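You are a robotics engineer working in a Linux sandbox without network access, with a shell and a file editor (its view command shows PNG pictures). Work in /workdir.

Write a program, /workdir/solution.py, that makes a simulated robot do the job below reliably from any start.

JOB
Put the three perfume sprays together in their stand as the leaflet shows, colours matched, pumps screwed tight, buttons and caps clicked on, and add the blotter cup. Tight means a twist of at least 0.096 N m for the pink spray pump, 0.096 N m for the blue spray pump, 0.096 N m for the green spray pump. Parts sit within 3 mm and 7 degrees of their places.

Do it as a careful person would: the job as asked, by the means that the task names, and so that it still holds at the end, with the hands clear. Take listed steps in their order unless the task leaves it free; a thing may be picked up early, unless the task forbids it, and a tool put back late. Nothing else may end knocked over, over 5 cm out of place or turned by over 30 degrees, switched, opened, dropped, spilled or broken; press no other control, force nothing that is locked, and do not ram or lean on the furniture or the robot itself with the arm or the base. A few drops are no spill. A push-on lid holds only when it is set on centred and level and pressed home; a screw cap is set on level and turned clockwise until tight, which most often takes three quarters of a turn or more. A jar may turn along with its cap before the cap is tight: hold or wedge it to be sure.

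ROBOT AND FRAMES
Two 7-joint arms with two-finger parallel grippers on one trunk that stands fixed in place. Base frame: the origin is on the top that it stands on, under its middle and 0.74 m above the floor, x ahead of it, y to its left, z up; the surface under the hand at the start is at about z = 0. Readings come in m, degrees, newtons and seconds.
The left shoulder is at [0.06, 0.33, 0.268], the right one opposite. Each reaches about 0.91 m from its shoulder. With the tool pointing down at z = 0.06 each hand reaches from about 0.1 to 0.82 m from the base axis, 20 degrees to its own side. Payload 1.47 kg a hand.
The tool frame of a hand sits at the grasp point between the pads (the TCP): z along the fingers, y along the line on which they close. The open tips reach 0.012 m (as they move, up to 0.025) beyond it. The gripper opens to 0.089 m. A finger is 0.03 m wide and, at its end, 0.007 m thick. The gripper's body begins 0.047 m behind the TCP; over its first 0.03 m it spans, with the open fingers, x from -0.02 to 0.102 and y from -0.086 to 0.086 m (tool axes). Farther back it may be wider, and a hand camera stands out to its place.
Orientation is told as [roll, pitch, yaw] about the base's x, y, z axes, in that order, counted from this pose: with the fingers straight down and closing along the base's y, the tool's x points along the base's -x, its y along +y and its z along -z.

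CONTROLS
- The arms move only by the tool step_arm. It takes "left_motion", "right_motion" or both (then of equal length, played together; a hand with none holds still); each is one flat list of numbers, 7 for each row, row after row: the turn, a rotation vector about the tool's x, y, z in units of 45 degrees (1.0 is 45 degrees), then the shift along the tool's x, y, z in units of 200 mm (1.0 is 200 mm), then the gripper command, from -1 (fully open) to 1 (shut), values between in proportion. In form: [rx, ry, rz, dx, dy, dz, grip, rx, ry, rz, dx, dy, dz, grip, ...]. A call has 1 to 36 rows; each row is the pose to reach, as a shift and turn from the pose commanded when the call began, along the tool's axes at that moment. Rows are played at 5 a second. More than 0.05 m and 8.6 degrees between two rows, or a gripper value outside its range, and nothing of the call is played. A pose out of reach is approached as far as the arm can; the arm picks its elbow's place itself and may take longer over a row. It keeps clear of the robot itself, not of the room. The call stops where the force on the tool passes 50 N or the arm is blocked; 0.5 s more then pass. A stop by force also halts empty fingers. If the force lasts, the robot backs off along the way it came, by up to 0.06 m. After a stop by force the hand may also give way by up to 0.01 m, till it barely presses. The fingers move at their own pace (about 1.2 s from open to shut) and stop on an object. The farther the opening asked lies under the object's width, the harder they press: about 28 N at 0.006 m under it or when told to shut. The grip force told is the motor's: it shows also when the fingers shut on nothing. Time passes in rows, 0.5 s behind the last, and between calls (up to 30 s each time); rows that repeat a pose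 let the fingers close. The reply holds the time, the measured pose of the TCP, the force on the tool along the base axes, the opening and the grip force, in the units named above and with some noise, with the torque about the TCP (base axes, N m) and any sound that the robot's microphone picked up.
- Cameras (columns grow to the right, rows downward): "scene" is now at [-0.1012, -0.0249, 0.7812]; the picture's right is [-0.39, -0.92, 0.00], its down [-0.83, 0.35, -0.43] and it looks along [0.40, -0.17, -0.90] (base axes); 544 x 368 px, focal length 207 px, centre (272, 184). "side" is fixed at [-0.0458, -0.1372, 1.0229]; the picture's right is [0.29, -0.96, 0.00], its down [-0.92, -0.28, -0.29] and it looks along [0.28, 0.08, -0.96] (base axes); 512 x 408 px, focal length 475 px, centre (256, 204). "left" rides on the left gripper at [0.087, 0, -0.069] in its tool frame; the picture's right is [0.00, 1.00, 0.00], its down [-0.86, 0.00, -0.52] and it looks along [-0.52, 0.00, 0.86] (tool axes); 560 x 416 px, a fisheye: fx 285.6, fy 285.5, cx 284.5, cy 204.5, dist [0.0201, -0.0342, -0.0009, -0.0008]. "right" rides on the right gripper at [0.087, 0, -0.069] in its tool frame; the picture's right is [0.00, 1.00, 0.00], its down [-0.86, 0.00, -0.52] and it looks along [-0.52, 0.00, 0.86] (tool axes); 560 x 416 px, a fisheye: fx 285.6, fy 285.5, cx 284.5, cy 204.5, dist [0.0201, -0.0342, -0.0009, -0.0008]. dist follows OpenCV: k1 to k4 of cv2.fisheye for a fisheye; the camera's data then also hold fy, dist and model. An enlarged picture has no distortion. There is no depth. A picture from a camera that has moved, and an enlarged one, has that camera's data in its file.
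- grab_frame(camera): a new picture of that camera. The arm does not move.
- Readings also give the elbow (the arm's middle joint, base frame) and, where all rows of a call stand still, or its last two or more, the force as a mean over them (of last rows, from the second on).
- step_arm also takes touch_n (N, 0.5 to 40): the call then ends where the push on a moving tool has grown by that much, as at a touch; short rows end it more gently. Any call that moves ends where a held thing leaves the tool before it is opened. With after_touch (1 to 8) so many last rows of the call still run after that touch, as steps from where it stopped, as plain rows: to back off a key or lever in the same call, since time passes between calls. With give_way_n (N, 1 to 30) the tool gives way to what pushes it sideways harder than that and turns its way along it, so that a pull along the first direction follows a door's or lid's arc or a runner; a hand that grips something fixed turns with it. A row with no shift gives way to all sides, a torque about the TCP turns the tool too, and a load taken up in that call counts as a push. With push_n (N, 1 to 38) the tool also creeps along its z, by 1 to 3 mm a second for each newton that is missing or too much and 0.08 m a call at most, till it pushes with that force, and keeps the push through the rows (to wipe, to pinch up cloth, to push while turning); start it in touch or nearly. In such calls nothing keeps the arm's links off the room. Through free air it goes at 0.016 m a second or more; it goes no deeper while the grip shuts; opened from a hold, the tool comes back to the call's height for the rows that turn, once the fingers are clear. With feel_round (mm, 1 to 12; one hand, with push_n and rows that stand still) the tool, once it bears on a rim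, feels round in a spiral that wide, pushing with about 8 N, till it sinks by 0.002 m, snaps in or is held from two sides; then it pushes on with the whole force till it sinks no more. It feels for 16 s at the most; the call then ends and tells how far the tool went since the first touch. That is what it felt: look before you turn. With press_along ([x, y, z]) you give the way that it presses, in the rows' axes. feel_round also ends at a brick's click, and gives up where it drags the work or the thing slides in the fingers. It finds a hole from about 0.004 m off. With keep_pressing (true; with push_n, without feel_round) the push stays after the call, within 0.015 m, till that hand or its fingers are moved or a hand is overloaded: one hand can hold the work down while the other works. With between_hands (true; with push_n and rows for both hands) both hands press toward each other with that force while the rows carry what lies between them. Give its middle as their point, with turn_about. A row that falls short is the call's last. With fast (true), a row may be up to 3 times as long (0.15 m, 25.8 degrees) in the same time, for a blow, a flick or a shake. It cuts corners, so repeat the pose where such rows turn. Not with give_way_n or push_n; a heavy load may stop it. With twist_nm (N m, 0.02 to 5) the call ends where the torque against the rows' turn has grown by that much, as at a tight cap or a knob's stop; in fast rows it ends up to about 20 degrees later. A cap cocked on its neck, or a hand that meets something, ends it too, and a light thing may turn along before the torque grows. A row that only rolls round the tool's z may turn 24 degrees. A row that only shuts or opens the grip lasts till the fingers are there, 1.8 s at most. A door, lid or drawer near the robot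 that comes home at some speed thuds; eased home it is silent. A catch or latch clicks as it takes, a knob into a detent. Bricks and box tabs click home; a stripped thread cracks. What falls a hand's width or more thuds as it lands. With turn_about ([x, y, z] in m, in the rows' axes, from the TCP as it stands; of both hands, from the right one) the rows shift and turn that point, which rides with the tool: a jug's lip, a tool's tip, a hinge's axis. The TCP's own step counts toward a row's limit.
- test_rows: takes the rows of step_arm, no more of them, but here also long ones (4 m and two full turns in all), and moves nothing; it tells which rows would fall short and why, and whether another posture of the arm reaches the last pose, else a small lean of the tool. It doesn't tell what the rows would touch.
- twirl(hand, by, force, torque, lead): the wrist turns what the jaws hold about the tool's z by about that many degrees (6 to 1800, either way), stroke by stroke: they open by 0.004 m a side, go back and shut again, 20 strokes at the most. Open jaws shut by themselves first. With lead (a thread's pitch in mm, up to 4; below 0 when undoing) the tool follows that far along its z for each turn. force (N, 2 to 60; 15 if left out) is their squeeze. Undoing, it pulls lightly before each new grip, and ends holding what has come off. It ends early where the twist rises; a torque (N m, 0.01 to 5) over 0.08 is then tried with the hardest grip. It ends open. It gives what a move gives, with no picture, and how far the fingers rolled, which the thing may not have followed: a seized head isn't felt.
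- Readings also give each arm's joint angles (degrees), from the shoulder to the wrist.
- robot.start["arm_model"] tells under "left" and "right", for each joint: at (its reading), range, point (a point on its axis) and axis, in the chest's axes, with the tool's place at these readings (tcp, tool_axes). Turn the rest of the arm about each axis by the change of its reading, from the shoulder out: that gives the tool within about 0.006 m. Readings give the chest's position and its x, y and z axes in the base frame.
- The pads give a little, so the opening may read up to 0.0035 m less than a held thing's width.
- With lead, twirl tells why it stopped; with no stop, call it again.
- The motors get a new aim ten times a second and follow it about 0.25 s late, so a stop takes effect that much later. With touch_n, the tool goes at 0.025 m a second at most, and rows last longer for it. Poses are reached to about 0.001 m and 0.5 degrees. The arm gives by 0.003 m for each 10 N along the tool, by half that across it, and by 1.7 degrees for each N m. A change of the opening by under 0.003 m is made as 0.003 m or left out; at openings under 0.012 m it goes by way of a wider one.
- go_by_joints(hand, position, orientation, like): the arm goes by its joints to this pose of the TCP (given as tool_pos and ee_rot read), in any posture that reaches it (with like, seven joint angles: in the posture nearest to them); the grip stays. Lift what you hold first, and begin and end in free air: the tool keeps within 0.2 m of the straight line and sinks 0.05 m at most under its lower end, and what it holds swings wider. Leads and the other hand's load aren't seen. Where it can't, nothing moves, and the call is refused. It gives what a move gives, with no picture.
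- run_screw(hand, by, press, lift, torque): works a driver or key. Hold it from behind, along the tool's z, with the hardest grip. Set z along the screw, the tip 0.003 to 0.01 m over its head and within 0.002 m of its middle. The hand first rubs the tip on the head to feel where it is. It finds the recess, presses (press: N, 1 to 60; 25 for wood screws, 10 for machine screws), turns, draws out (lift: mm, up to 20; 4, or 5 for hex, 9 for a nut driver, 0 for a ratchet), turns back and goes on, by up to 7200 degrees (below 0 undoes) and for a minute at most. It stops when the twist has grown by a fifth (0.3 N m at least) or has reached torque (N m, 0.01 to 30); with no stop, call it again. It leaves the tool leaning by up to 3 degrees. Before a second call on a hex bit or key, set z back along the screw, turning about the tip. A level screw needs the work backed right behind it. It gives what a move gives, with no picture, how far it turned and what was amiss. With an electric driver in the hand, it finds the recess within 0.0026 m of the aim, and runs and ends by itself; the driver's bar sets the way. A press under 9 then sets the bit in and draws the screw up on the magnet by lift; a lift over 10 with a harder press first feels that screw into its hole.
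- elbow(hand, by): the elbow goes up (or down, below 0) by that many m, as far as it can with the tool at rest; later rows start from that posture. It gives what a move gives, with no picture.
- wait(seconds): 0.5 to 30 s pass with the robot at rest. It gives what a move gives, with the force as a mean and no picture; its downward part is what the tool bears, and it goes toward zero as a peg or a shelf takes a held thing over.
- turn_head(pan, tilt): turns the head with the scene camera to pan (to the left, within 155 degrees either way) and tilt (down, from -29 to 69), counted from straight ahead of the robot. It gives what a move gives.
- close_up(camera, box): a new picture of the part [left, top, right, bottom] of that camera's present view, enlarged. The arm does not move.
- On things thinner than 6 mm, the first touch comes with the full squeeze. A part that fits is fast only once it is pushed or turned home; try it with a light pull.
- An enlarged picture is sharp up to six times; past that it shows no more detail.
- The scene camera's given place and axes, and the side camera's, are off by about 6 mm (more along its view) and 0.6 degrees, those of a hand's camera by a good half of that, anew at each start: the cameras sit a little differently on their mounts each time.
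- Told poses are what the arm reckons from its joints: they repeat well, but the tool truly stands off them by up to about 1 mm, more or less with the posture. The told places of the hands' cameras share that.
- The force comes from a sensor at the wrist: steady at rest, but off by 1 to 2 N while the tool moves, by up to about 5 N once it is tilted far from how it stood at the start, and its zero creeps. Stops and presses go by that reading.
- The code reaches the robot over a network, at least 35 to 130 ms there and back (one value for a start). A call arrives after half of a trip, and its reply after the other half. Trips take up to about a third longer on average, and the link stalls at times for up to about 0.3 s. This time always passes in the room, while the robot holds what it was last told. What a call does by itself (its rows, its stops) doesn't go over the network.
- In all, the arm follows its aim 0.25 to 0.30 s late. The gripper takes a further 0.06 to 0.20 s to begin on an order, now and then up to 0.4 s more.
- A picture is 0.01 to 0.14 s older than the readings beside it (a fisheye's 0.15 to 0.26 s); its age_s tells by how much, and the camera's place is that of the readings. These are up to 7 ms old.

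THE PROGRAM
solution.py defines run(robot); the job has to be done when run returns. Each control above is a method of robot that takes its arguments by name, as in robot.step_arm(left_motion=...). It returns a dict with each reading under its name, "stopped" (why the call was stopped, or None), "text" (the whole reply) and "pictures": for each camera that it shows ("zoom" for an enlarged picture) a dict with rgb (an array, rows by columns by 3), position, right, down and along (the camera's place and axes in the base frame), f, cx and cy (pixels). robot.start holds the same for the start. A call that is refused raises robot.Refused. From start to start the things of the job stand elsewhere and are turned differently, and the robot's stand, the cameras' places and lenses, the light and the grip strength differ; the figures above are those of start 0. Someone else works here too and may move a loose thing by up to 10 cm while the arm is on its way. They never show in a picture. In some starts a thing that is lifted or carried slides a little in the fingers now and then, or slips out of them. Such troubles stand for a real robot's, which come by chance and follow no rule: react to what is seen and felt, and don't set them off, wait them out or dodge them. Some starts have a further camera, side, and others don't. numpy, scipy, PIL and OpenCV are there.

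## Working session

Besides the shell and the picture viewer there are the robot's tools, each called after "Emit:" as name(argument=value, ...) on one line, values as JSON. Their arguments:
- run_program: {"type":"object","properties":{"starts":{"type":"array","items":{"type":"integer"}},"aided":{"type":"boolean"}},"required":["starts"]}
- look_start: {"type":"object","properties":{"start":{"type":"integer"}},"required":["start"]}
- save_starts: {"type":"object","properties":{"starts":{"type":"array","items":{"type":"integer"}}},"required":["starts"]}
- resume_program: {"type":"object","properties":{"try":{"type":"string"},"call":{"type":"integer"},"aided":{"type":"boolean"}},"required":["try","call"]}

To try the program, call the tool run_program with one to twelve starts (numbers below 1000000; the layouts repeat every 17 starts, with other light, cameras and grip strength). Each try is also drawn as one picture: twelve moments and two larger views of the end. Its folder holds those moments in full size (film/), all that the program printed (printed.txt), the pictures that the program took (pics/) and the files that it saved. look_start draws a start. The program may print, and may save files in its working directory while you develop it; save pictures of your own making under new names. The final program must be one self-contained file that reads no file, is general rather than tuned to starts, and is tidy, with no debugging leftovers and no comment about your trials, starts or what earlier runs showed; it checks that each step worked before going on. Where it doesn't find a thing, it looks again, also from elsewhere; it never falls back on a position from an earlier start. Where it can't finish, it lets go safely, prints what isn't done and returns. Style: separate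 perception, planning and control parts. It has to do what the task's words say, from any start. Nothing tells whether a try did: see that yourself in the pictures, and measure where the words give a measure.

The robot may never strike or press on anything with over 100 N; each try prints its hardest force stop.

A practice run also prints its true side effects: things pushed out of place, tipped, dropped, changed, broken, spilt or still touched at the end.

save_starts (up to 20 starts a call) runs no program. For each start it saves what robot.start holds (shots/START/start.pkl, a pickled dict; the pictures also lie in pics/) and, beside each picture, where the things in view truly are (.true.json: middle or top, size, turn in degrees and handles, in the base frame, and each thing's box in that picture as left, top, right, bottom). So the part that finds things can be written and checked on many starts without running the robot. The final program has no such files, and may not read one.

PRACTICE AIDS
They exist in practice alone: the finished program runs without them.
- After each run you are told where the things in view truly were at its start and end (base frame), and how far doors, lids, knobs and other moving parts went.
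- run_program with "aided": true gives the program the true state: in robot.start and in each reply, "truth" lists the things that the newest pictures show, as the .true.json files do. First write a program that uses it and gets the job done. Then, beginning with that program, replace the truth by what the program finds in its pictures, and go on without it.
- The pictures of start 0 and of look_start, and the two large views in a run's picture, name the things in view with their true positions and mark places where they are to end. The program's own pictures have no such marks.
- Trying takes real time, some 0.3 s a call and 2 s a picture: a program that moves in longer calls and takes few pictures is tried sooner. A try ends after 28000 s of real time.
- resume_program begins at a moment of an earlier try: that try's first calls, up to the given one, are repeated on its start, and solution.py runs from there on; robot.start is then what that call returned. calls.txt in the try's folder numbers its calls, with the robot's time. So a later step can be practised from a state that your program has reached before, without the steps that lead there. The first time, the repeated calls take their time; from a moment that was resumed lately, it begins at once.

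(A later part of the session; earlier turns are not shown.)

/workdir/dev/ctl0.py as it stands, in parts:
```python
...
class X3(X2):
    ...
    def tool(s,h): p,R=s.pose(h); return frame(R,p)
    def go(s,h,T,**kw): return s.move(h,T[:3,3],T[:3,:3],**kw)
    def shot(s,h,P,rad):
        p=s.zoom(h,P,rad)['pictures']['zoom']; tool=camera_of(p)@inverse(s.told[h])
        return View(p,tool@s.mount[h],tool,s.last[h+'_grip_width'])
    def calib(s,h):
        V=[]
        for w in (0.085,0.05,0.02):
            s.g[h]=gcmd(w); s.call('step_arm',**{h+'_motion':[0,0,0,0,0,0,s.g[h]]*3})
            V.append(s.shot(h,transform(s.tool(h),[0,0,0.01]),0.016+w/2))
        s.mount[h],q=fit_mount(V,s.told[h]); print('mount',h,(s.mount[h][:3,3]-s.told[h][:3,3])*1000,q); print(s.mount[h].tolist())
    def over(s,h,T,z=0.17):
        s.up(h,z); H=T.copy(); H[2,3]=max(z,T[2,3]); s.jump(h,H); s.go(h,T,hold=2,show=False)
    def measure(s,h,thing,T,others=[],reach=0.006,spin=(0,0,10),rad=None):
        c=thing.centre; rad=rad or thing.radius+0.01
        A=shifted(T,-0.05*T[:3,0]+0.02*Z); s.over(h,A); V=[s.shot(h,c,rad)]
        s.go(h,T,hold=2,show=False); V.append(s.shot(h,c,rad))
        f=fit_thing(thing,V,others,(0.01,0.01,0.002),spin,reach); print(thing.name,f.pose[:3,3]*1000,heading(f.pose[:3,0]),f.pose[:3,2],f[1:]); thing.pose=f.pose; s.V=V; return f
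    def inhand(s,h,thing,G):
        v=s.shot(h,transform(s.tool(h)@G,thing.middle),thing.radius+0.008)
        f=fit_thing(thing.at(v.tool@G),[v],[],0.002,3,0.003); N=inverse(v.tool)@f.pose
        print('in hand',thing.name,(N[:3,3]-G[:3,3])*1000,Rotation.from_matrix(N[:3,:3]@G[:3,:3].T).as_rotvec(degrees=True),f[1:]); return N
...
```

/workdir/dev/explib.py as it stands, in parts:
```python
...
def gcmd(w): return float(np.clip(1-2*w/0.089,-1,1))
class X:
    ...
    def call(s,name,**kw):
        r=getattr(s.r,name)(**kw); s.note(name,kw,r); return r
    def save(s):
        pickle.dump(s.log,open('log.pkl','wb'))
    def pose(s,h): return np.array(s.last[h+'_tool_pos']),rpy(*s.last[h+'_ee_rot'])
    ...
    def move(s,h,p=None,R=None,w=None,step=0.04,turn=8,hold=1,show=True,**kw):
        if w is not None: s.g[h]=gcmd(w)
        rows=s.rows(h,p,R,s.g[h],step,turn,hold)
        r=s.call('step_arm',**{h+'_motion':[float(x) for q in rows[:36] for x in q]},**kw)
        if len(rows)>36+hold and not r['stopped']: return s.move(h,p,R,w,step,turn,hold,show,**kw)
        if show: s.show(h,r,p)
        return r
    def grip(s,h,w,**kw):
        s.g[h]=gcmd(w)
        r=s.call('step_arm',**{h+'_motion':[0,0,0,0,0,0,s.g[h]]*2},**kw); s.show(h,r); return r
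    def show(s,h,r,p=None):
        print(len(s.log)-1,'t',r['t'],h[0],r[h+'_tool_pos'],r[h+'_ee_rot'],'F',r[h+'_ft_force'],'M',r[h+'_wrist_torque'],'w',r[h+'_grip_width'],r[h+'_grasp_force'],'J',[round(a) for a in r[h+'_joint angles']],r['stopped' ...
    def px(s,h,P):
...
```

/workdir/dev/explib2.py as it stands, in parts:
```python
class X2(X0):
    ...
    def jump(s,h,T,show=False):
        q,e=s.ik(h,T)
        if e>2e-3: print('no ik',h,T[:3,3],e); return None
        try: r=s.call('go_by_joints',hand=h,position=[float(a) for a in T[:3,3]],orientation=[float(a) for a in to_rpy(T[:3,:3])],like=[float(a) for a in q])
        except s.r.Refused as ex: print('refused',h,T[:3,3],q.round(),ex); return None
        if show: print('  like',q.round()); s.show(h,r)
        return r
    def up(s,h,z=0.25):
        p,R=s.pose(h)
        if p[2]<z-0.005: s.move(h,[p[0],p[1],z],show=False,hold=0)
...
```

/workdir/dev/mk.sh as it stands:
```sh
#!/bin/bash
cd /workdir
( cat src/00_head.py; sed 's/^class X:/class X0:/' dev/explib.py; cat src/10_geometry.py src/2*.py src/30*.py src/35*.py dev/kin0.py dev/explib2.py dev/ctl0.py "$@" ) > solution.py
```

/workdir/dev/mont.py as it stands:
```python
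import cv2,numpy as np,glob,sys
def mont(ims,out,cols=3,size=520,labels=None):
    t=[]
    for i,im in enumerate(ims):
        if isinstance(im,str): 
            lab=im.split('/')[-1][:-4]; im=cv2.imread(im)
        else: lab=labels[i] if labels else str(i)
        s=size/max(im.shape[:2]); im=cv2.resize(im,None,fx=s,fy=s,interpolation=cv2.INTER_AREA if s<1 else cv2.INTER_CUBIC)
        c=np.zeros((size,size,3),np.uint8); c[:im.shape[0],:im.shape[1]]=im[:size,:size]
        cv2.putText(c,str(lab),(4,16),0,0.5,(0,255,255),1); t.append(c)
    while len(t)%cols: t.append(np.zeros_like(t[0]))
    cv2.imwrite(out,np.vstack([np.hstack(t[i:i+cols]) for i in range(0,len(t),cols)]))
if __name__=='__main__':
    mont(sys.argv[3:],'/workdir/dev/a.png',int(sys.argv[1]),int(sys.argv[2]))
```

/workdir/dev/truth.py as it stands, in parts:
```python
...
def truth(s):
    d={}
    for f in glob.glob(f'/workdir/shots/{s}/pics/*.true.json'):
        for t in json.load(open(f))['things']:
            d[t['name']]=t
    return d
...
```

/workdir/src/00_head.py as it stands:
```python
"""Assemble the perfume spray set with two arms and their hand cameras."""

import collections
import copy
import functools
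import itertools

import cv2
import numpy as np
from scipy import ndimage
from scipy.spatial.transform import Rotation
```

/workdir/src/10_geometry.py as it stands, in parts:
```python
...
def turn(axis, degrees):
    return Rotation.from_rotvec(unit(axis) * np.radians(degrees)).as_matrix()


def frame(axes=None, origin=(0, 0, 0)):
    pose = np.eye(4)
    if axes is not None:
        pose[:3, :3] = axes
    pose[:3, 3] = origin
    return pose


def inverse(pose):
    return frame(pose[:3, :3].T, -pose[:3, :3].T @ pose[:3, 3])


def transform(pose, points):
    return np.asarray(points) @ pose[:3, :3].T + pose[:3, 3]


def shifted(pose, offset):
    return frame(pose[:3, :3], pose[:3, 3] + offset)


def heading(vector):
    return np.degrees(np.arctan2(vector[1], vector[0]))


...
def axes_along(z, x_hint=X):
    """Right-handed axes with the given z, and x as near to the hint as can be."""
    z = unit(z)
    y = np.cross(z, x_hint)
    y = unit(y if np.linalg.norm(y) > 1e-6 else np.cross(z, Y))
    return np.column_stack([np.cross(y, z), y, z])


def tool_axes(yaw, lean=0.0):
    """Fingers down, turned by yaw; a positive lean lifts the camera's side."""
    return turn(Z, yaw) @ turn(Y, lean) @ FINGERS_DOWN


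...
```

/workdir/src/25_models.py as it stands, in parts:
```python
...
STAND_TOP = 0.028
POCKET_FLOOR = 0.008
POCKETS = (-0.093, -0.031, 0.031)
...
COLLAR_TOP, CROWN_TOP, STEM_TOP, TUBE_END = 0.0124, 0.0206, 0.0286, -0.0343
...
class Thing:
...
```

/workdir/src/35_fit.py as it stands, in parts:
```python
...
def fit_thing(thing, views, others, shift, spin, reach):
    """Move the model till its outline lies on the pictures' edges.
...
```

View /workdir/start0/pics/000_side.png

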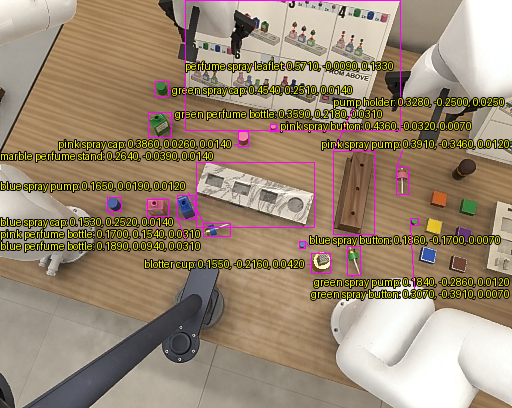

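```bash
cd /workdir && cat > dev/e4.py <<'EOF'
def run(robot):
    x=X3(robot); h='left'
    try:
        x.up('left',0.33); x.up('right',0.33)
        x.jump('left',frame(tool_axes(180),[0.40,0.2,0.3])); x.jump('right',frame(tool_axes(140),[0.33,-0.4,0.3]))
        x.calib('left')
        x.move(h,[0.33,0.12,0.2],w=0.04)
        st=Thing('stand',None,frame(turn(Z,-91),[.264,-.039,0]))
        V=[]
        for y in (0.03,-0.09):
            x.move(h,[0.25,y,0.2],tool_axes(180),hold=2); V.append(x.shot(h,st.centre,0.14))
        f=fit_thing(st,V,[],(0.01,0.01,0.002),(0,0,5),0.005); st.pose=f.pose; print('stand',f.pose[:3,3]*1000,heading(f.pose[:3,0]),f[1:])
        b=Thing('bottle','blue',frame(turn(Z,40),[.189,.094,0]))
        T=frame(tool_axes(220),[.189,.094,0.06])
        x.measure(h,b,shifted(T,[0,0,0.045]))
        T=frame(tool_axes(heading(b.pose[:3,0])+180),b.pose[:3,3]+[0,0,0.058])
        x.go(h,shifted(T,[0,0,.04]),hold=2); x.go(h,T,hold=2,step=0.01); G=inverse(x.tool(h))@b.pose
        x.grip(h,0.016); x.go(h,shifted(T,[0,0,0.06]),hold=2); G=x.inhand(h,b,G)
        seat=lambda: st.pose@frame(None,[-0.031,0,0.028])
        P=seat()@inverse(G); x.over(h,shifted(P,[0,0,0.02]))
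        G=x.inhand(h,b,G); P=seat()@inverse(G)
        x.go(h,shifted(P,[0,0,0.004]),hold=2); x.go(h,shifted(P,[0,0,0.004]),hold=2); print('goal',P[:3,3])
        x.go(h,shifted(P,[0,0,-0.027]),step=0.002,hold=0,touch_n=4); x.show(h,x.call('wait',seconds=1))
        b.pose=x.tool(h)@G; print('bottle z',b.pose[:3,3])
        x.grip(h,0.04); x.move(h,x.pose(h)[0]+[0,0,0.06])
        x.measure(h,b,x.tool(h),[st],reach=0.003); print('in stand',transform(inverse(st.pose),b.pose[:3,3])*1000)
        p=Thing('pump','blue',frame(turn(Z,129.4)@turn(Y,90),[.1633,.0208,.0122]))
        T=frame(tool_axes(129.4),transform(p.pose,[0,0,0.006])+[0,0,0.016])
        x.measure(h,p,shifted(T,[0,0,.05]),reach=0.003,spin=(3,3,10))
        x.go(h,T,hold=2,step=0.01); G=inverse(x.tool(h))@p.pose; x.grip(h,0.016); x.go(h,shifted(T,[0,0,0.1]),hold=2); G=x.inhand(h,p,G)
        p.pose=frame(turn(Z,180)@turn(Y,90),[.39,.125,.0124]); P=p.pose@inverse(G)
        x.over(h,shifted(P,[0,0,.01])); x.go(h,P,step=0.003); x.grip(h,0.04); x.move(h,x.pose(h)[0]+[0,0,0.06])
        def tg():
            R=tool_axes(heading(p.axis),45); return frame(R,transform(p.pose,[0,0,0.0062])-R@[-0.007,0,0.0185])
        x.measure(h,p,shifted(tg(),[0,0,.04]),reach=0.004,spin=(3,3,10))
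        T=tg(); x.go(h,shifted(T,[0,0,.02]),hold=2); x.go(h,T,hold=2,step=0.005); G=inverse(x.tool(h))@p.pose; x.grip(h,0.016); x.go(h,shifted(T,[0,0,0.12]),hold=2); G=x.inhand(h,p,G)
        Rp=tool_axes(180,-45)@G[:3,:3]; Rp=axes_along(Z,Rp[:,0]); P=frame(Rp,transform(b.pose,[0,0,0.061]))@inverse(G)
        x.over(h,shifted(P,[0,0,0.045])); G=x.inhand(h,p,G)
        v=x.shot(h,b.centre+[0,0,.03],0.05); f=fit_thing(b,[v],[st],(.002,.002,.001),(0,0,2),0.002); print('bottle again',(f.pose[:3,3]-b.pose[:3,3])*1000,f[1:])
        P=frame(axes_along(Z,Rp[:,0]),transform(b.pose,[0,0,0.061]))@inverse(G); print('goal',P[:3,3])
        x.go(h,shifted(P,[0,0,0.04]),hold=2); x.go(h,shifted(P,[0,0,0.004]),step=0.004,hold=2,touch_n=4); x.shot(h,transform(b.pose,[0,0,0.061]),0.035)
        x.go(h,shifted(P,[0,0,-0.012]),step=0.001,hold=0,touch_n=3); x.show(h,x.call('wait',seconds=1))
        p.pose=x.tool(h)@G; print('pump',transform(inverse(b.pose),p.pose[:3,3])*1000); x.shot(h,transform(b.pose,[0,0,0.061]),0.035)
        x.grip(h,0.04); x.shot(h,transform(b.pose,[0,0,0.061]),0.035)
        T=x.tool(h); x.go(h,shifted(T,-0.05*T[:3,2]+0.02*Z))
        T=frame(tool_axes(180),transform(p.pose,[0,0,0.002+0.025]))
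        x.measure(h,p,shifted(T,[0,0,.04]),[st,b],reach=0.003,spin=(5,5,0)); print('pump',transform(inverse(b.pose),p.pose[:3,3])*1000)
        T=frame(tool_axes(180),transform(p.pose,[0,0,0.002+0.025])); x.go(h,T,hold=2,step=0.01)
        r=x.call('twirl',hand=h,by=900,force=20,torque=0.13,lead=2); x.show(h,r)
        x.g[h]=gcmd(0.04); x.go(h,shifted(T,[0,0,0.04]))
        x.measure(h,p,shifted(T,[0,0,.04]),[st,b],reach=0.005,spin=(5,5,0)); print('pump',transform(inverse(b.pose),p.pose[:3,3])*1000)
    finally:
        x.save()
EOF
dev/mk.sh dev/e4.py
```

```text
(no output)
```

Emit:
run_program(starts=[0], aided=true)

```text
start 0: the program ran to its end; ended at 172 s after 97 calls; force stops 0; side effects: none; picture: runs/007_start0/film.png
truly, at the start (base frame, m): marble perfume stand middle [0.264, -0.039, 0.014], turned -91.0 degrees; pink perfume bottle middle [0.17, 0.154, 0.031], turned -72.0 degrees; blue perfume bottle middle [0.189, 0.094, 0.031], turned 40.0 degrees; green perfume bottle middle [0.359, 0.218, 0.031], turned 145.0 degrees; blotter cup middle [0.155, -0.216, 0.042], turned 121.0 degrees; pink spray pump middle [0.391, -0.346, 0.012], turned 102.0 degrees; pink spray button middle [0.436, -0.032, 0.007], turned 153.0 degrees; pink spray cap middle [0.386, 0.026, 0.014], turned 84.0 degrees; blue spray pump middle [0.165, 0.019, 0.012], turned 129.0 degrees; blue spray button middle [0.186, -0.17, 0.007], turned -105.0 degrees; blue spray cap middle [0.153, 0.252, 0.014], turned 29.0 degrees; green spray pump middle [0.184, -0.286, 0.012], turned 33.0 degrees; green spray button middle [0.307, -0.391, 0.007], turned 161.0 degrees; green spray cap middle [0.454, 0.251, 0.014], turned -77.0 degrees; perfume spray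 leaflet middle [0.571, -0.009, 0.133], turned -86.0 degrees; pump holder middle [0.328, -0.25, 0.025], turned -87.0 degrees
truly, at the end (base frame, m): marble perfume stand middle [0.264, -0.039, 0.014], turned -91.0 degrees; pink perfume bottle middle [0.17, 0.154, 0.031], turned -72.0 degrees; blue perfume bottle middle [0.264, -0.008, 0.043], turned -92.0 degrees; green perfume bottle middle [0.359, 0.218, 0.031], turned 145.0 degrees; blotter cup middle [0.155, -0.216, 0.042], turned 121.0 degrees; pink spray pump middle [0.391, -0.346, 0.012], turned 102.0 degrees; pink spray button middle [0.436, -0.032, 0.007], turned 153.0 degrees; pink spray cap middle [0.386, 0.026, 0.014], turned 84.0 degrees; blue spray pump middle [0.264, -0.008, 0.063], turned 177.0 degrees; blue spray button middle [0.186, -0.17, 0.007], turned -105.0 degrees; blue spray cap middle [0.153, 0.252, 0.014], turned 29.0 degrees; green spray pump middle [0.184, -0.286, 0.012], turned 33.0 degrees; green spray button middle [0.307, -0.391, 0.007], turned 161.0 degrees; green spray cap middle [0.454, 0.251, 0.014], turned -77.0 degrees; pump holder middle [0.328, -0.25, 0.025], turned -87.0 degrees; yellow eyeshadow pan middle [0.306, -0.434, 0.008], turned -90.0 degrees
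, 69)
goal [ 0.2826 -0.0076  0.0895]
74 t 92.7 l [0.2827, -0.008, 0.1296] [0.4, -40.1, 178.8] F [0.2, 0.3, 0.4] M [-0.04, -0.01, 0.03] w 0.024 27.0 J [41, 18, 1, 114, 25, 81, 30]  ["left joints allow a turn about the tool's z of: [210.0, -150.0]"]
75 t 95.7 l [0.2827, -0.0072, 0.0934] [-0.6, -39.3, 179.4] F [-0.1, -0.2, 0.5] M [0.02, -0.06, -0.02] w 0.024 27.3 J [42, 21, 1, 115, 25, 76, 29]  ["left joints allow a turn about the tool's z of: [270.0, -150.0]"]
77 t 97.3 l [0.2835, -0.0074, 0.0908] [-0.6, -39.3, 179.4] F [0.1, -0.3, 0.5] M [0.03, -0.04, -0.03] w 0.024 27.2 J [42, 22, 2, 115, 25, 76, 29] stopped in row 5 (left hand): the force on the tool changed by as much as was asked; the commanded pose now lies on the row's line, as far along as the tool got ["left joints allow a turn about the tool's z of: [270.0, -150.0]", "stopped in row 5 (left hand): the force on the tool changed by as much as was asked; the commanded pose now lies on the row's line, as far along as the tool got"]
78 t 98.9 l [0.283, -0.0072, 0.0911] [-0.6, -39.3, 179.4] F [0.1, -0.1, 0.5] M [0.01, -0.04, -0.01] w 0.024 27.0 J [42, 22, 2, 115, 25, 76, 29]  
pump [-0.5249  0.5338 62.4581]
80 t 100.3 l [0.283, -0.0072, 0.091] [-0.6, -39.3, 179.4] F [-0.1, -0.3, 0.1] M [0.04, -0.01, -0.04] w 0.0399 0.0 J [42, 22, 2, 115, 25, 76, 29]  ["left joints allow a turn about the tool's z of: [270.0, -150.0]"]
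82 t 101.6 l [0.315, -0.0074, 0.1495] [-0.6, -39.4, 179.6] F [0.1, -0.6, 0.4] M [0.07, -0.02, -0.06] w 0.0399 0.1 J [39, 20, 1, 107, 23, 86, 31]  ["left joints allow a turn about the tool's z of: [210.0, -150.0]"]
blue pump [263.7492  -8.5492  70.4439] 178.4896394860867 [0.0113 0.0034 0.9999] (np.float64(0.9125), 240)
pump [ 1.6626 -0.1817 57.9568]
89 t 108.8 l [0.2639, -0.0084, 0.0976] [-0.1, -0.1, 179.9] F [0.0, 0.0, 0.2] M [0.0, 0.0, 0.0] w 0.0399 0.1 J [59, -2, 0, 143, 0, 39, 59]  ["left joints allow a turn about the tool's z of: [230.0, -110.0]"]
90 t 161.0 l [0.2646, -0.0079, 0.0919] [-0.6, -0.3, 0.2] F [-0.4, -0.1, 0.2] M [0.02, -0.05, -0.01] w 0.0357 0.0 J [40, -1, 19, 144, 1, 37, -122]  ['fingers rolled: 900.0', 'strokes: 6']
91 t 166.4 l [0.2639, -0.0087, 0.138] [-0.2, 0.2, -180.0] F [0.1, 0.3, -0.2] M [-0.04, 0.02, -0.01] w 0.0396 0.1 J [31, -8, 28, 140, 4, 47, 56]  ["left joints allow a turn about the tool's z of: [230.0, -120.0]"]
blue pump [263.392   -8.0737  64.8129] 178.48757377931776 [0.013  0.0056 0.9999] (np.float64(0.9230769230769231), 234)
pump [ 1.2201 -0.552  52.324 ]
```

```bash
cd /workdir && grep -v "^[0-9]* t " runs/007_start0/printed.txt | cut -c1-200; grep -E "^(3[5-9]|4[0-2]) t" runs/007_start0/printed.txt | cut -c1-170; ls runs/007_start0/pics | grep png | tail -12;  python3 - <<'EOF'
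import pickle
log=pickle.load(open('/workdir/runs/007_start0/log.pkl','rb'))
for t in log[-1][2]['truth']:
    if 'blue' in t['name']: print(t)
print(log[90][2]['text'])
EOF
```

```text
mount left [-1.5043 -1.2081  0.1059] 0.7458333333333333
[[-0.005000478618759597, -0.8547530830744555, -0.519010753441868, 0.08671565340665893], [0.9999788029290514, -0.006438520135535744, 0.0009690980575856948, -0.0009281394851010612], [-0.0041700007391178
stand [264.2551 -39.7038   0.4159] -90.73710919319285 (np.float64(1.0), 320)
blue bottle [188.453   93.8858  -0.4387] 39.72713512786997 [ 0. -0.  1.] (np.float64(0.8785714285714286), 140)
in hand blue bottle [0.1921 0.1933 0.0024] [ 0.16    0.5667 -0.1364] (np.float64(1.0), 48)
in hand blue bottle [-0.2504  0.0901 -0.0502] [-0.0697 -1.1702 -0.0931] (np.float64(0.9736842105263158), 38)
goal [ 0.2647 -0.0083  0.0863]
bottle z [ 0.2649 -0.0086  0.0255]
blue bottle [264.04    -6.5821  12.4971] -90.49919582521451 [-0.0016 -0.0053  1.    ] (np.float64(0.7207207207207207), 111)
in stand [-33.1162  -0.6411  12.0811]
blue pump [163.2399  21.1657  11.5997] 22.26917915722783 [-0.6319  0.7749 -0.0139] (np.float64(0.9744318181818182), 352)
in hand blue pump [-0.0608 -0.6476 -0.6935] [-0.0759  0.466  -0.1886] (np.float64(0.8852459016393442), 122)
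blue pump [391.2257 128.1883  13.1169] 157.1252342113458 [-0.9982  0.0068  0.0599] (np.float64(0.9782608695652174), 414)
in hand blue pump [-0.4394 -0.4213  0.5083] [ 0.5095  0.5173 -0.2489] (np.float64(0.9896907216494846), 194)
in hand blue pump [-0.7498 -0.282   0.4436] [-1.1537 -2.593  -0.1935] (np.float64(0.5988700564971752), 177)
bottle again [-1.0899 -1.5913 -0.5122] (np.float64(1.0), 69)
goal [ 0.2826 -0.0076  0.0895]
pump [-0.5249  0.5338 62.4581]
blue pump [263.7492  -8.5492  70.4439] 178.4896394860867 [0.0113 0.0034 0.9999] (np.float64(0.9125), 240)
pump [ 1.6626 -0.1817 57.9568]
blue pump [263.392   -8.0737  64.8129] 178.48757377931776 [0.013  0.0056 0.9999] (np.float64(0.9230769230769231), 234)
pump [ 1.2201 -0.552  52.324 ]
35 t 46.4 l [0.2643, -0.0092, 0.1437] [0.1, 0.9, 89.3] F [-0.2, -0.2, 0.0] M [0.03, -0.04, 0.0] w 0.0405 0.0 J [57, -8, 2, 140, 1, 46, -33]  ["left joints allow a turn ab
074_zoom.png
076_zoom.png
082_zoom.png
087_zoom.png
088_zoom.png
092_zoom.png
095_zoom.png
097_zoom.png
103_zoom.png
105_zoom.png
115_zoom.png
117_zoom.png
{'name': 'blue perfume bottle', 'centre': [0.264, -0.008, 0.043], 'size': [0.036, 0.024, 0.061], 'yaw': -92.0, 'tilt': 0, 'foot_top_z': [0.012, 0.073]}
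{'name': 'blue spray pump', 'centre': [0.264, -0.008, 0.063], 'size': [0.024, 0.024, 0.063], 'yaw': 177.0, 'tilt': 0, 'foot_top_z': [0.031, 0.094]}
{'name': 'blue spray button', 'centre': [0.186, -0.17, 0.007], 'size': [0.013, 0.013, 0.013], 'yaw': -105.0, 'tilt': 0, 'foot_top_z': [0.0, 0.013]}
{'name': 'blue spray cap', 'centre': [0.153, 0.252, 0.014], 'size': [0.024, 0.024, 0.027], 'yaw': 29.0, 'tilt': 0, 'foot_top_z': [0.0, 0.027]}
t: 161.0
left_tool_pos: [0.2646, -0.0079, 0.0919]
left_ee_rot: [-0.6, -0.3, 0.2]
left_ft_force: [-0.4, -0.1, 0.2]
left_mean force: [-0.42, -0.17, 0.01]
left_wrist_torque: [0.02, -0.05, -0.01]
left_grip_width: 0.0357
left_grasp_force: 0.0
left_joint angles: [39.7, -1.3, 19.1, 143.7, 0.9, 36.9, -121.7]
left_elbow: [0.0818, 0.2889, 0.562]
right_tool_pos: [0.3297, -0.4001, 0.3001]
right_ee_rot: [-0.2, -0.1, 140.0]
right_ft_force: [0.1, -0.1, -0.1]
right_mean force: [0.0, -0.04, 0.11]
right_wrist_torque: [0.0, 0.01, 0.01]
right_grip_width: 0.0888
right_grasp_force: 0.0
right_joint angles: [-13.9, -39.9, -0.6, 139.4, -0.2, 80.5, 25.7]
right_elbow: [-0.084, -0.2951, 0.5261]
chest position: [0.0, -0.0, 0.2682]
chest axes: [[1.0, 0.0, 0.0], [0.0, 1.0, 0.0], [0.0, 0.0, 1.0]]
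head pan, tilt: [-23.0, 64.5]
fingers rolled: 900.0
strokes: 6
```

```bash
cd /workdir && grep -E "^(2[7-9]|3[0-5]) t" runs/007_start0/printed.txt | cut -c1-170; P=runs/007_start0/pics && python3 dev/mont.py 4 400 $P/087_zoom.png $P/088_zoom.png $P/092_zoom.png $P/095_zoom.png $P/097_zoom.png $P/103_zoom.png $P/105_zoom.png $P/117_zoom.png; tail -5 runs/007_start0/calls.txt
```

```text
30 t 39.3 l [0.2641, -0.0078, 0.0905] [0.1, 0.9, 89.3] F [0.0, -0.3, -0.2] M [0.04, 0.0, 0.0] w 0.024 27.3 J [58, -1, 1, 144, 1, 37, -33]  ["left joints allow a turn abou
31 t 40.5 l [0.2651, -0.0085, 0.0904] [-0.1, 0.4, 89.2] F [0.1, -0.1, 0.0] M [0.01, 0.01, 0.0] w 0.024 27.6 J [58, -1, 1, 143, 0, 37, -32]  ["left joints allow a turn abo
32 t 42.2 l [0.2647, -0.0084, 0.0832] [-0.1, 0.4, 89.3] F [-0.7, 0.2, 0.2] M [0.01, -0.02, 0.02] w 0.024 27.8 J [58, 0, 1, 144, 0, 36, -32] stopped in row 6 (left hand): 
33 t 43.8 l [0.2648, -0.0085, 0.0834] [-0.1, 0.4, 89.3] F [-0.4, 0.3, 0.2] M [0.01, 0.02, 0.02] w 0.024 27.9 J [58, 0, 1, 144, 0, 36, -32]  
34 t 45.2 l [0.2649, -0.0083, 0.0833] [0.1, 0.8, 89.3] F [-0.5, 0.1, 0.3] M [-0.02, -0.08, 0.01] w 0.0405 0.1 J [58, 0, 1, 144, 1, 35, -33]  ["left joints allow a turn ab
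35 t 46.4 l [0.2643, -0.0092, 0.1437] [0.1, 0.9, 89.3] F [-0.2, -0.2, 0.0] M [0.03, -0.04, 0.0] w 0.0405 0.0 J [57, -8, 2, 140, 1, 46, -33]  ["left joints allow a turn ab
93 168.8 s go_by_joints
94 170.0 s step_arm
95 170.1 s close_up
96 171.5 s step_arm
97 171.6 s close_up
```

View /workdir/dev/a.png

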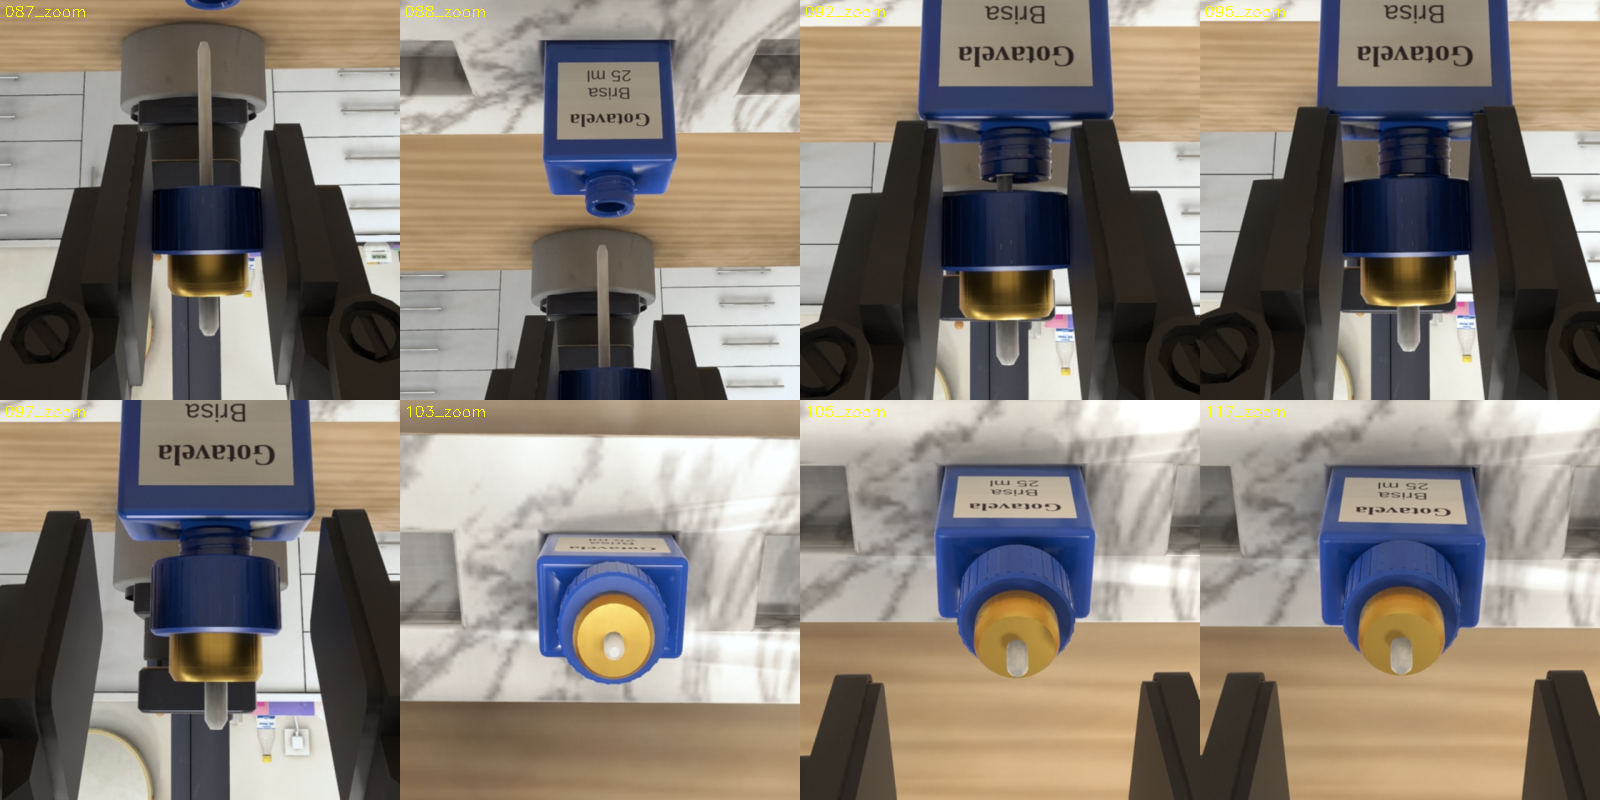

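```bash
cd /workdir && cat > dev/e5.py <<'EOF'
def run(robot):
    print([k for k in robot.start.keys()])
    s0=pickle.load(open('/workdir/shots/0/start.pkl','rb'))
    for k in ('arm_model','pictures'):
        if not robot.start.get(k): robot.start[k]=s0[k]
    x=X3(robot); h='left'
    x.mount[h]=np.array([[-0.005000478618759597, -0.8547530830744555, -0.519010753441868, 0.08671565340665893], [0.9999788029290514, -0.006438520135535744, 0.0009690980575856948, -0.0009281394851010612], [-0.004170000739117885, -0.5189949059799881, 0.8547671604949845, -0.07012410327704142], [0.0, 0.0, 0.0, 1.0]])
    try:
        st=Thing('stand',None,frame(turn(Z,-90.74),[.26425,-.0397,0]))
        b=Thing('bottle','blue',st.pose@frame(None,[-0.031,0,0.012]))
        p=Thing('pump','blue',frame(None,[.2636,-.0083,.0648]))
        T=frame(tool_axes(180),transform(p.pose,[0,0,0.002+0.025])); x.go(h,T,hold=2,step=0.01)
        r=x.call('twirl',hand=h,by=720,force=20,torque=0.13,lead=2); x.show(h,r)
        x.g[h]=gcmd(0.04); x.go(h,shifted(T,[0,0,0.04]))
        x.measure(h,p,shifted(T,[0,0,.04]),[st,b],reach=0.005,spin=(5,5,0)); print('pump',transform(inverse(b.pose),p.pose[:3,3])*1000)
        print(x.truth['blue spray pump'])
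        # check of tightness by hand
        T=frame(tool_axes(180),transform(p.pose,[0,0,0.002+0.025])); x.go(h,T,hold=2,step=0.01); x.grip(h,0.0)
        x.show(h,x.call('wait',seconds=1))
        for k in range(6):
            r=x.call('step_arm',left_motion=[0,0,0.5/45,0,0,0,1]*3); x.show(h,r)
            if abs(r['left_wrist_torque'][2])>0.15: break
        print(x.truth['blue spray pump'])
        x.grip(h,0.04); x.go(h,shifted(T,[0,0,0.06]))
        # button
        u=Thing('button','blue',frame(None,[.186,-.17,0]))
        T=frame(tool_axes(113),[.186,-.17,0.0255+0.003])
        x.measure(h,u,shifted(T,[0,0,.03]),reach=0.003,spin=(0,0,0))
        T=frame(tool_axes(113),u.pose[:3,3]*[1,1,0]+[0,0,0.025+0.003]); x.go(h,T,hold=2,step=0.01); G=inverse(x.tool(h))@u.pose
        x.grip(h,0.005); x.go(h,shifted(T,[0,0,0.1]),hold=2); G=x.inhand(h,u,G)
        def seat(G,z): return frame(axes_along(Z,(tool_axes(180)@G[:3,:3])[:,0]),transform(p.pose,[0,0,z]))@inverse(G)
        x.over(h,seat(G,STEM_TOP+0.015)); G=x.inhand(h,u,G)
        x.go(h,seat(G,STEM_TOP+0.003),hold=2); x.go(h,seat(G,STEM_TOP+0.003),hold=2); x.shot(h,transform(p.pose,[0,0,0.03]),0.025)
        for dz in (0.0,-0.002,-0.004,-0.005,-0.006,-0.007,-0.008,-0.009,-0.010,-0.011,-0.012,-0.013,-0.014,-0.015,-0.016):
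            P=seat(G,STEM_TOP+dz); cur=seat(G,STEM_TOP+(last if dz<0 else 0.003)); last=dz
            d=inverse(cur)@P
            r=x.call('step_arm',left_motion=[0,0,0,*(d[:3,3]/0.2),x.g[h]]*3); print(dz,'button z',round(transform(inverse(p.pose),(x.tool(h)@G)[:3,3])[2]*1000,2),end=' '); x.show(h,r)
            if r['left_ft_force'][2]>22: break
        x.shot(h,transform(p.pose,[0,0,0.03]),0.025)
        print(x.truth['blue spray button'])
        x.grip(h,0.04); x.move(h,x.pose(h)[0]+[0,0,0.03],hold=2); x.shot(h,transform(p.pose,[0,0,0.03]),0.025)
        print(x.truth['blue spray button'])
    finally:
        x.save()
EOF
sed -i 's/POCKET_FLOOR = 0.008/POCKET_FLOOR = 0.012/' src/25_models.py
sed -i "s/if not l.startswith(('left_','right_','t:','chest','head p'))/if not l.startswith(('left_','right_','t:','chest','head p','left joints','right joints','stopped in'))/" dev/explib.py
dev/mk.sh dev/e5.py
```

```text
(no output)
```

Emit:
resume_program(try="007_start0", call=96, aided=true)

```text
start 0: the program ran to its end; ended at 253 s after 56 calls; force stops 0; side effects: none; picture: runs/008_start0/film.png
truly, at the start (base frame, m): marble perfume stand middle [0.264, -0.039, 0.014], turned -91.0 degrees; pink perfume bottle middle [0.17, 0.154, 0.031], turned -72.0 degrees; blue perfume bottle middle [0.189, 0.094, 0.031], turned 40.0 degrees; green perfume bottle middle [0.359, 0.218, 0.031], turned 145.0 degrees; blotter cup middle [0.155, -0.216, 0.042], turned 121.0 degrees; pink spray pump middle [0.391, -0.346, 0.012], turned 102.0 degrees; pink spray button middle [0.436, -0.032, 0.007], turned 153.0 degrees; pink spray cap middle [0.386, 0.026, 0.014], turned 84.0 degrees; blue spray pump middle [0.165, 0.019, 0.012], turned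 129.0 degrees; blue spray button middle [0.186, -0.17, 0.007], turned -105.0 degrees; blue spray cap middle [0.153, 0.252, 0.014], turned 29.0 degrees; green spray pump middle [0.184, -0.286, 0.012], turned 33.0 degrees; green spray button middle [0.307, -0.391, 0.007], turned 161.0 degrees; green spray cap middle [0.454, 0.251, 0.014], turned -77.0 degrees; perfume spray leaflet middle [0.571, -0.009, 0.133], turned -86.0 degrees; pump holder middle [0.328, -0.25, 0.025], turned -87.0 degrees
truly, at the end (base frame, m): marble perfume stand middle [0.264, -0.039, 0.014], turned -91.0 degrees; pink perfume bottle middle [0.17, 0.154, 0.031], turned -72.0 degrees; blue perfume bottle middle [0.264, -0.008, 0.043], turned -91.0 degrees; green perfume bottle middle [0.359, 0.218, 0.031], turned 145.0 degrees; blotter cup middle [0.156, -0.217, 0.042], turned 121.0 degrees; pink spray pump middle [0.391, -0.346, 0.012], turned 102.0 degrees; pink spray button middle [0.436, -0.032, 0.007], turned 153.0 degrees; pink spray cap middle [0.386, 0.026, 0.014], turned 84.0 degrees; blue spray pump middle [0.264, -0.008, 0.062], turned 1.0 degrees; blue spray button middle [0.154, -0.087, 0.007], turned -109.0 degrees; blue spray cap middle [0.153, 0.252, 0.014], turned 29.0 degrees; green spray pump middle [0.184, -0.286, 0.012], turned 33.0 degrees; green spray button middle [0.307, -0.391, 0.007], turned 161.0 degrees; green spray cap middle [0.454, 0.251, 0.014], turned -77.0 degrees; pump holder middle [0.328, -0.25, 0.025], turned -87.0 degrees; yellow eyeshadow pan middle [0.306, -0.434, 0.008], turned -90.0 degrees
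F [0.1, -0.1, 0.4] M [0.01, 0.02, -0.01] w 0.0051 0.1 J [55, -6, 4, 142, -1, 43, 60]  
-0.006 button z 22.32 42 t 237.7 l [0.2654, -0.0119, 0.1263] [0.6, 1.3, 180.0] F [0.4, 0.1, 0.1] M [-0.02, 0.05, -0.01] w 0.0051 0.1 J [55, -5, 4, 142, -1, 43, 60]  
-0.007 button z 21.33 43 t 238.9 l [0.2665, -0.0124, 0.1253] [0.6, 1.3, 180.0] F [0.1, -0.3, -0.1] M [0.04, 0.02, -0.01] w 0.0051 0.0 J [55, -5, 4, 141, -1, 42, 60]  
-0.008 button z 20.23 44 t 240.1 l [0.2664, -0.0124, 0.1242] [0.6, 1.3, 180.0] F [0.1, -0.1, 0.0] M [0.02, 0.01, -0.01] w 0.0051 0.1 J [55, -5, 4, 142, -1, 42, 60]  
-0.009 button z 19.23 45 t 241.2 l [0.2662, -0.0123, 0.1232] [0.6, 1.3, 180.0] F [0.1, 0.0, 0.1] M [-0.01, 0.01, -0.01] w 0.0051 0.1 J [55, -5, 4, 142, -1, 42, 60]  
-0.01 button z 18.23 46 t 242.4 l [0.2662, -0.0121, 0.1222] [0.6, 1.3, 180.0] F [0.4, 0.0, 0.1] M [0.0, 0.06, -0.02] w 0.0051 0.0 J [55, -5, 4, 142, -1, 42, 60]  
-0.011 button z 17.13 47 t 243.7 l [0.2663, -0.0122, 0.1211] [0.6, 1.3, 180.0] F [0.2, -0.1, -0.1] M [0.02, 0.02, -0.01] w 0.0051 0.1 J [55, -5, 4, 142, -1, 42, 60]  
-0.012 button z 16.23 48 t 244.8 l [0.2662, -0.0122, 0.1202] [0.6, 1.3, 180.0] F [0.1, -0.2, 0.1] M [0.03, 0.01, -0.01] w 0.0051 0.0 J [55, -4, 4, 142, -1, 42, 60]  
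-0.013 button z 14.83 49 t 246.0 l [0.2662, -0.012, 0.1188] [0.6, 1.3, 180.0] F [-0.3, 0.0, 0.3] M [0.0, -0.04, -0.01] w 0.0051 0.1 J [55, -4, 4, 142, -1, 41, 60]  
-0.014 button z 14.93 50 t 247.2 l [0.2662, -0.0121, 0.1189] [0.6, 1.3, 180.0] F [-0.2, -0.1, 0.3] M [0.01, -0.03, -0.01] w 0.0051 0.1 J [55, -4, 4, 142, -1, 41, 60]  
-0.015 button z 14.32 51 t 248.4 l [0.2663, -0.0123, 0.1183] [0.7, 1.3, 180.0] F [-0.4, 0.2, 2.4] M [0.02, -0.03, -0.01] w 0.0051 0.1 J [55, -4, 4, 142, -1, 41, 60]  
-0.016 button z 14.23 52 t 249.6 l [0.2665, -0.0128, 0.1182] [0.6, 1.3, 180.0] F [-1.0, 0.7, 4.7] M [0.08, -0.01, 0.0] w 0.0051 0.4 J [55, -4, 4, 142, -1, 41, 60]  
{'name': 'blue spray button', 'centre': [0.154, -0.087, 0.007], 'size': [0.013, 0.013, 0.013], 'yaw': -109.0, 'tilt': 0, 'foot_top_z': [0.0, 0.013]}
54 t 251.7 l [0.2665, -0.0128, 0.1184] [0.6, 1.2, 180.0] F [-0.3, -0.3, 0.1] M [0.03, -0.04, -0.01] w 0.0399 0.0 J [55, -4, 4, 142, -1, 41, 60]  
55 t 252.9 l [0.2659, -0.0119, 0.1466] [0.6, 1.2, 180.0] F [0.1, -0.2, 0.0] M [0.03, 0.01, -0.02] w 0.0399 0.1 J [55, -8, 4, 140, 0, 46, 59]  
{'name': 'blue spray button', 'centre': [0.154, -0.087, 0.007], 'size': [0.013, 0.013, 0.013], 'yaw': -109.0, 'tilt': 0, 'foot_top_z': [0.0, 0.013]}
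```

```bash
cd /workdir && head -42 runs/008_start0/printed.txt | cut -c1-330; P=runs/008_start0/pics; ls $P | grep png; python3 dev/mont.py 4 400 $(ls $P/*zoom.png | tail -8)
```

```text
['stopped', 'text', 't', 'left_tool_pos', 'left_ee_rot', 'left_ft_force', 'left_mean force', 'left_wrist_torque', 'left_grip_width', 'left_grasp_force', 'left_joint angles', 'left_elbow', 'right_tool_pos', 'right_ee_rot', 'right_ft_force', 'right_mean force', 'right_wrist_torque', 'right_grip_width', 'right_grasp_force', 'right_
1 t 173.5 l [0.2638, -0.0082, 0.0919] [0.3, 0.3, 179.9] F [0.1, -0.3, 0.0] M [0.03, 0.02, -0.01] w 0.0396 0.2 J [59, -1, 0, 144, 0, 37, 59]  
2 t 190.5 l [0.2637, -0.0078, 0.0906] [0.2, 0.1, 58.7] F [-0.1, -0.2, 0.2] M [0.03, -0.03, -0.01] w 0.036 0.0 J [54, -1, 5, 143, 0, 38, -63] the twist at the wrist rose to the torque asked for ['fingers rolled: 161.0', 'strokes: 3', 'stopped: the twist at the wrist rose to the torque asked for']
3 t 194.5 l [0.2642, -0.0081, 0.1319] [0.3, 0.3, -179.6] F [-0.2, 0.0, 0.0] M [0.0, -0.03, -0.01] w 0.0399 0.0 J [48, -6, 11, 141, 2, 45, 58]  
blue pump [263.5407  -8.5362  64.6018] -0.003023610233492802 [0.0131 0.0048 0.9999] (np.float64(0.9113924050632911), 237)
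pump [-0.152  -1.1117 52.6018]
{'name': 'blue spray pump', 'centre': [0.264, -0.008, 0.062], 'size': [0.024, 0.024, 0.063], 'yaw': 2.0, 'tilt': 0, 'foot_top_z': [0.03, 0.093]}
10 t 201.2 l [0.2634, -0.0087, 0.0918] [-0.4, 0.2, 179.7] F [-0.2, -0.1, 0.3] M [0.01, -0.02, -0.01] w 0.0399 0.1 J [59, -1, 0, 143, 0, 38, 59]  
11 t 202.8 l [0.2634, -0.0087, 0.0918] [-0.4, 0.2, 179.7] F [0.0, -0.1, 0.5] M [0.0, -0.01, -0.01] w 0.0237 28.3 J [59, -1, 0, 143, 0, 38, 59]  
12 t 204.3 l [0.2634, -0.0087, 0.0918] [-0.4, 0.2, 179.7] F [0.0, 0.1, 0.6] M [-0.03, -0.01, -0.01] w 0.0237 28.7 J [59, -1, 0, 143, 0, 38, 59]  
13 t 205.6 l [0.2634, -0.0087, 0.0918] [-0.4, 0.2, 179.2] F [-0.2, -0.2, 0.3] M [0.01, -0.05, 0.0] w 0.0237 28.2 J [59, -1, 0, 143, 0, 38, 59]  
14 t 206.8 l [0.2635, -0.0087, 0.0918] [-0.3, 0.2, 178.8] F [0.2, -0.3, 0.3] M [0.03, 0.0, 0.0] w 0.0237 27.6 J [59, -1, 0, 143, 0, 38, 58]  
15 t 207.9 l [0.2635, -0.0088, 0.0918] [-0.3, 0.2, 178.3] F [-0.1, -0.5, 0.4] M [0.04, -0.03, -0.01] w 0.0237 27.3 J [59, -1, 0, 143, 0, 38, 58]  
16 t 209.1 l [0.2635, -0.0087, 0.0918] [-0.3, 0.2, 177.8] F [-0.1, 0.1, 0.1] M [0.01, -0.03, 0.0] w 0.0237 28.2 J [59, -1, 0, 143, 0, 38, 57]  
17 t 210.4 l [0.2634, -0.0087, 0.0918] [-0.3, 0.1, 177.3] F [-0.6, 0.4, 0.2] M [0.0, -0.03, 0.01] w 0.0237 28.2 J [59, -1, 0, 143, 0, 38, 57]  
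18 t 211.6 l [0.2633, -0.0086, 0.0918] [-0.4, 0.1, 176.9] F [-0.6, 0.3, 0.3] M [0.0, 0.0, 0.06] w 0.0237 28.0 J [59, -1, 0, 143, 0, 38, 56]  
{'name': 'blue spray pump', 'centre': [0.264, -0.008, 0.062], 'size': [0.024, 0.024, 0.063], 'yaw': -1.0, 'tilt': 0, 'foot_top_z': [0.03, 0.094]}
19 t 213.0 l [0.2633, -0.0086, 0.0917] [-0.4, 0.1, 176.9] F [-0.2, 0.1, 0.1] M [-0.02, -0.04, -0.01] w 0.0396 0.1 J [59, -1, 0, 143, 0, 38, 56]  
20 t 214.2 l [0.2639, -0.0083, 0.152] [0.3, 0.1, 179.6] F [-0.1, 0.1, 0.3] M [-0.01, -0.01, -0.01] w 0.0396 0.0 J [58, -8, 1, 140, 0, 48, 58]  
blue button [ 185.5209 -168.8552   -3.1385] -2.5151806378196664e-13 [ 0. -0.  1.] (np.float64(0.32857142857142857), 140)
27 t 221.8 l [0.1862, -0.1713, 0.0355] [1.0, 1.2, 112.5] F [-0.9, 3.3, 13.0] M [-0.65, 0.31, -0.13] w 0.0396 0.1 J [66, 25, 10, 119, -6, 35, 12]  
28 t 223.4 l [0.1863, -0.1714, 0.0354] [1.1, 1.2, 112.7] F [-1.0, 3.0, 13.3] M [-0.64, 0.32, -0.13] w 0.0051 0.0 J [66, 25, 10, 119, -6, 35, 12]  
29 t 225.0 l [0.184, -0.1683, 0.1204] [-0.8, -1.1, 113.1] F [0.2, -0.2, 0.1] M [0.02, 0.02, -0.01] w 0.0051 0.0 J [66, 17, 11, 114, -5, 50, 13]  
in hand blue button [ 0.6601 -2.4013  0.7274] [-0.3656 -0.2098 -0.0249] (np.float64(0.46153846153846156), 13)
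in hand blue button [ 0. -0.  0.] [0. 0. 0.] (np.float64(0.0), 13)
35 t 230.4 l [0.2655, -0.0108, 0.1358] [0.8, 1.7, 180.0] F [0.0, 0.1, 0.2] M [-0.01, -0.02, -0.01] w 0.0051 0.0 J [55, -7, 4, 142, -1, 44, 60]  
36 t 231.6 l [0.2661, -0.0123, 0.1357] [0.6, 1.3, 180.0] F [-0.1, 0.1, 0.2] M [-0.01, -0.02, -0.01] w 0.0051 0.0 J [55, -6, 4, 141, 0, 44, 60]  
0.0 button z 28.53 38 t 232.8 l [0.2662, -0.0124, 0.1325] [0.6, 1.3, 180.0] F [-0.2, -0.1, 0.1] M [0.02, -0.05, -0.01] w 0.0051 0.0 J [55, -6, 4, 141, 0, 44, 60]  
-0.002 button z 26.62 39 t 234.1 l [0.2654, -0.0119, 0.1306] [0.6, 1.3, 180.0] F [0.2, -0.4, 0.3] M [0.05, 0.03, -0.01] w 0.0051 0.0 J [55, -6, 4, 141, 0, 44, 60]  
-0.004 button z 24.42 40 t 235.2 l [0.2653, -0.0119, 0.1284] [0.6, 1.3, 180.0] F [0.4, -0.4, 0.2] M [0.05, 0.05, 0.0] w 0.0051 0.0 J [55, -6, 4, 141, 0, 43, 60]  
-0.005 button z 23.32 41 t 236.5 l [0.2655, -0.0119, 0.1273] [0.6, 1.3, 180.0] F [0.1, -0.1, 0.4] M [0.01, 0.02, -0.01] w 0.0051 0.1 J [55, -6, 4, 142, -1, 43, 60]  
-0.006 button z 22.32 42 t 237.7 l [0.2654, -0.0119, 0.1263] [0.6, 1.3, 180.0] F [0.4, 0.1, 0.1] M [-0.02, 0.05, -0.01] w 0.0051 0.1 J [55, -5, 4, 142, -1, 43, 60]  
-0.007 button z 21.33 43 t 238.9 l [0.2665, -0.0124, 0.1253] [0.6, 1.3, 180.0] F [0.1, -0.3, -0.1] M [0.04, 0.02, -0.01] w 0.0051 0.0 J [55, -5, 4, 141, -1, 42, 60]  
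-0.008 button z 20.23 44 t 240.1 l [0.2664, -0.0124, 0.1242] [0.6, 1.3, 180.0] F [0.1, -0.1, 0.0] M [0.02, 0.01, -0.01] w 0.0051 0.1 J [55, -5, 4, 142, -1, 42, 60]  
-0.009 button z 19.23 45 t 241.2 l [0.2662, -0.0123, 0.1232] [0.6, 1.3, 180.0] F [0.1, 0.0, 0.1] M [-0.01, 0.01, -0.01] w 0.0051 0.1 J [55, -5, 4, 142, -1, 42, 60]  
-0.01 button z 18.23 46 t 242.4 l [0.2662, -0.0121, 0.1222] [0.6, 1.3, 180.0] F [0.4, 0.0, 0.1] M [0.0, 0.06, -0.02] w 0.0051 0.0 J [55, -5, 4, 142, -1, 42, 60]  
-0.011 button z 17.13 47 t 243.7 l [0.2663, -0.0122, 0.1211] [0.6, 1.3, 180.0] F [0.2, -0.1, -0.1] M [0.02, 0.02, -0.01] w 0.0051 0.1 J [55, -5, 4, 142, -1, 42, 60]  
-0.012 button z 16.23 48 t 244.8 l [0.2662, -0.0122, 0.1202] [0.6, 1.3, 180.0] F [0.1, -0.2, 0.1] M [0.03, 0.01, -0.01] w 0.0051 0.0 J [55, -4, 4, 142, -1, 42, 60]  
-0.013 button z 14.83 49 t 246.0 l [0.2662, -0.012, 0.1188] [0.6, 1.3, 180.0] F [-0.3, 0.0, 0.3] M [0.0, -0.04, -0.01] w 0.0051 0.1 J [55, -4, 4, 142, -1, 41, 60]  
-0.014 button z 14.93 50 t 247.2 l [0.2662, -0.0121, 0.1189] [0.6, 1.3, 180.0] F [-0.2, -0.1, 0.3] M [0.01, -0.03, -0.01] w 0.0051 0.1 J [55, -4, 4, 142, -1, 41, 60]  
-0.015 button z 14.32 51 t 248.4 l [0.2663, -0.0123, 0.1183] [0.7, 1.3, 180.0] F [-0.4, 0.2, 2.4] M [0.02, -0.03, -0.01] w 0.0051 0.1 J [55, -4, 4, 142, -1, 41, 60]  
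-0.016 button z 14.23 52 t 249.6 l [0.2665, -0.0128, 0.1182] [0.6, 1.3, 180.0] F [-1.0, 0.7, 4.7] M [0.08, -0.01, 0.0] w 0.0051 0.4 J [55, -4, 4, 142, -1, 41, 60]  
125_zoom.png
127_zoom.png
144_zoom.png
146_zoom.png
151_zoom.png
155_zoom.png
158_zoom.png
175_zoom.png
179_zoom.png
```

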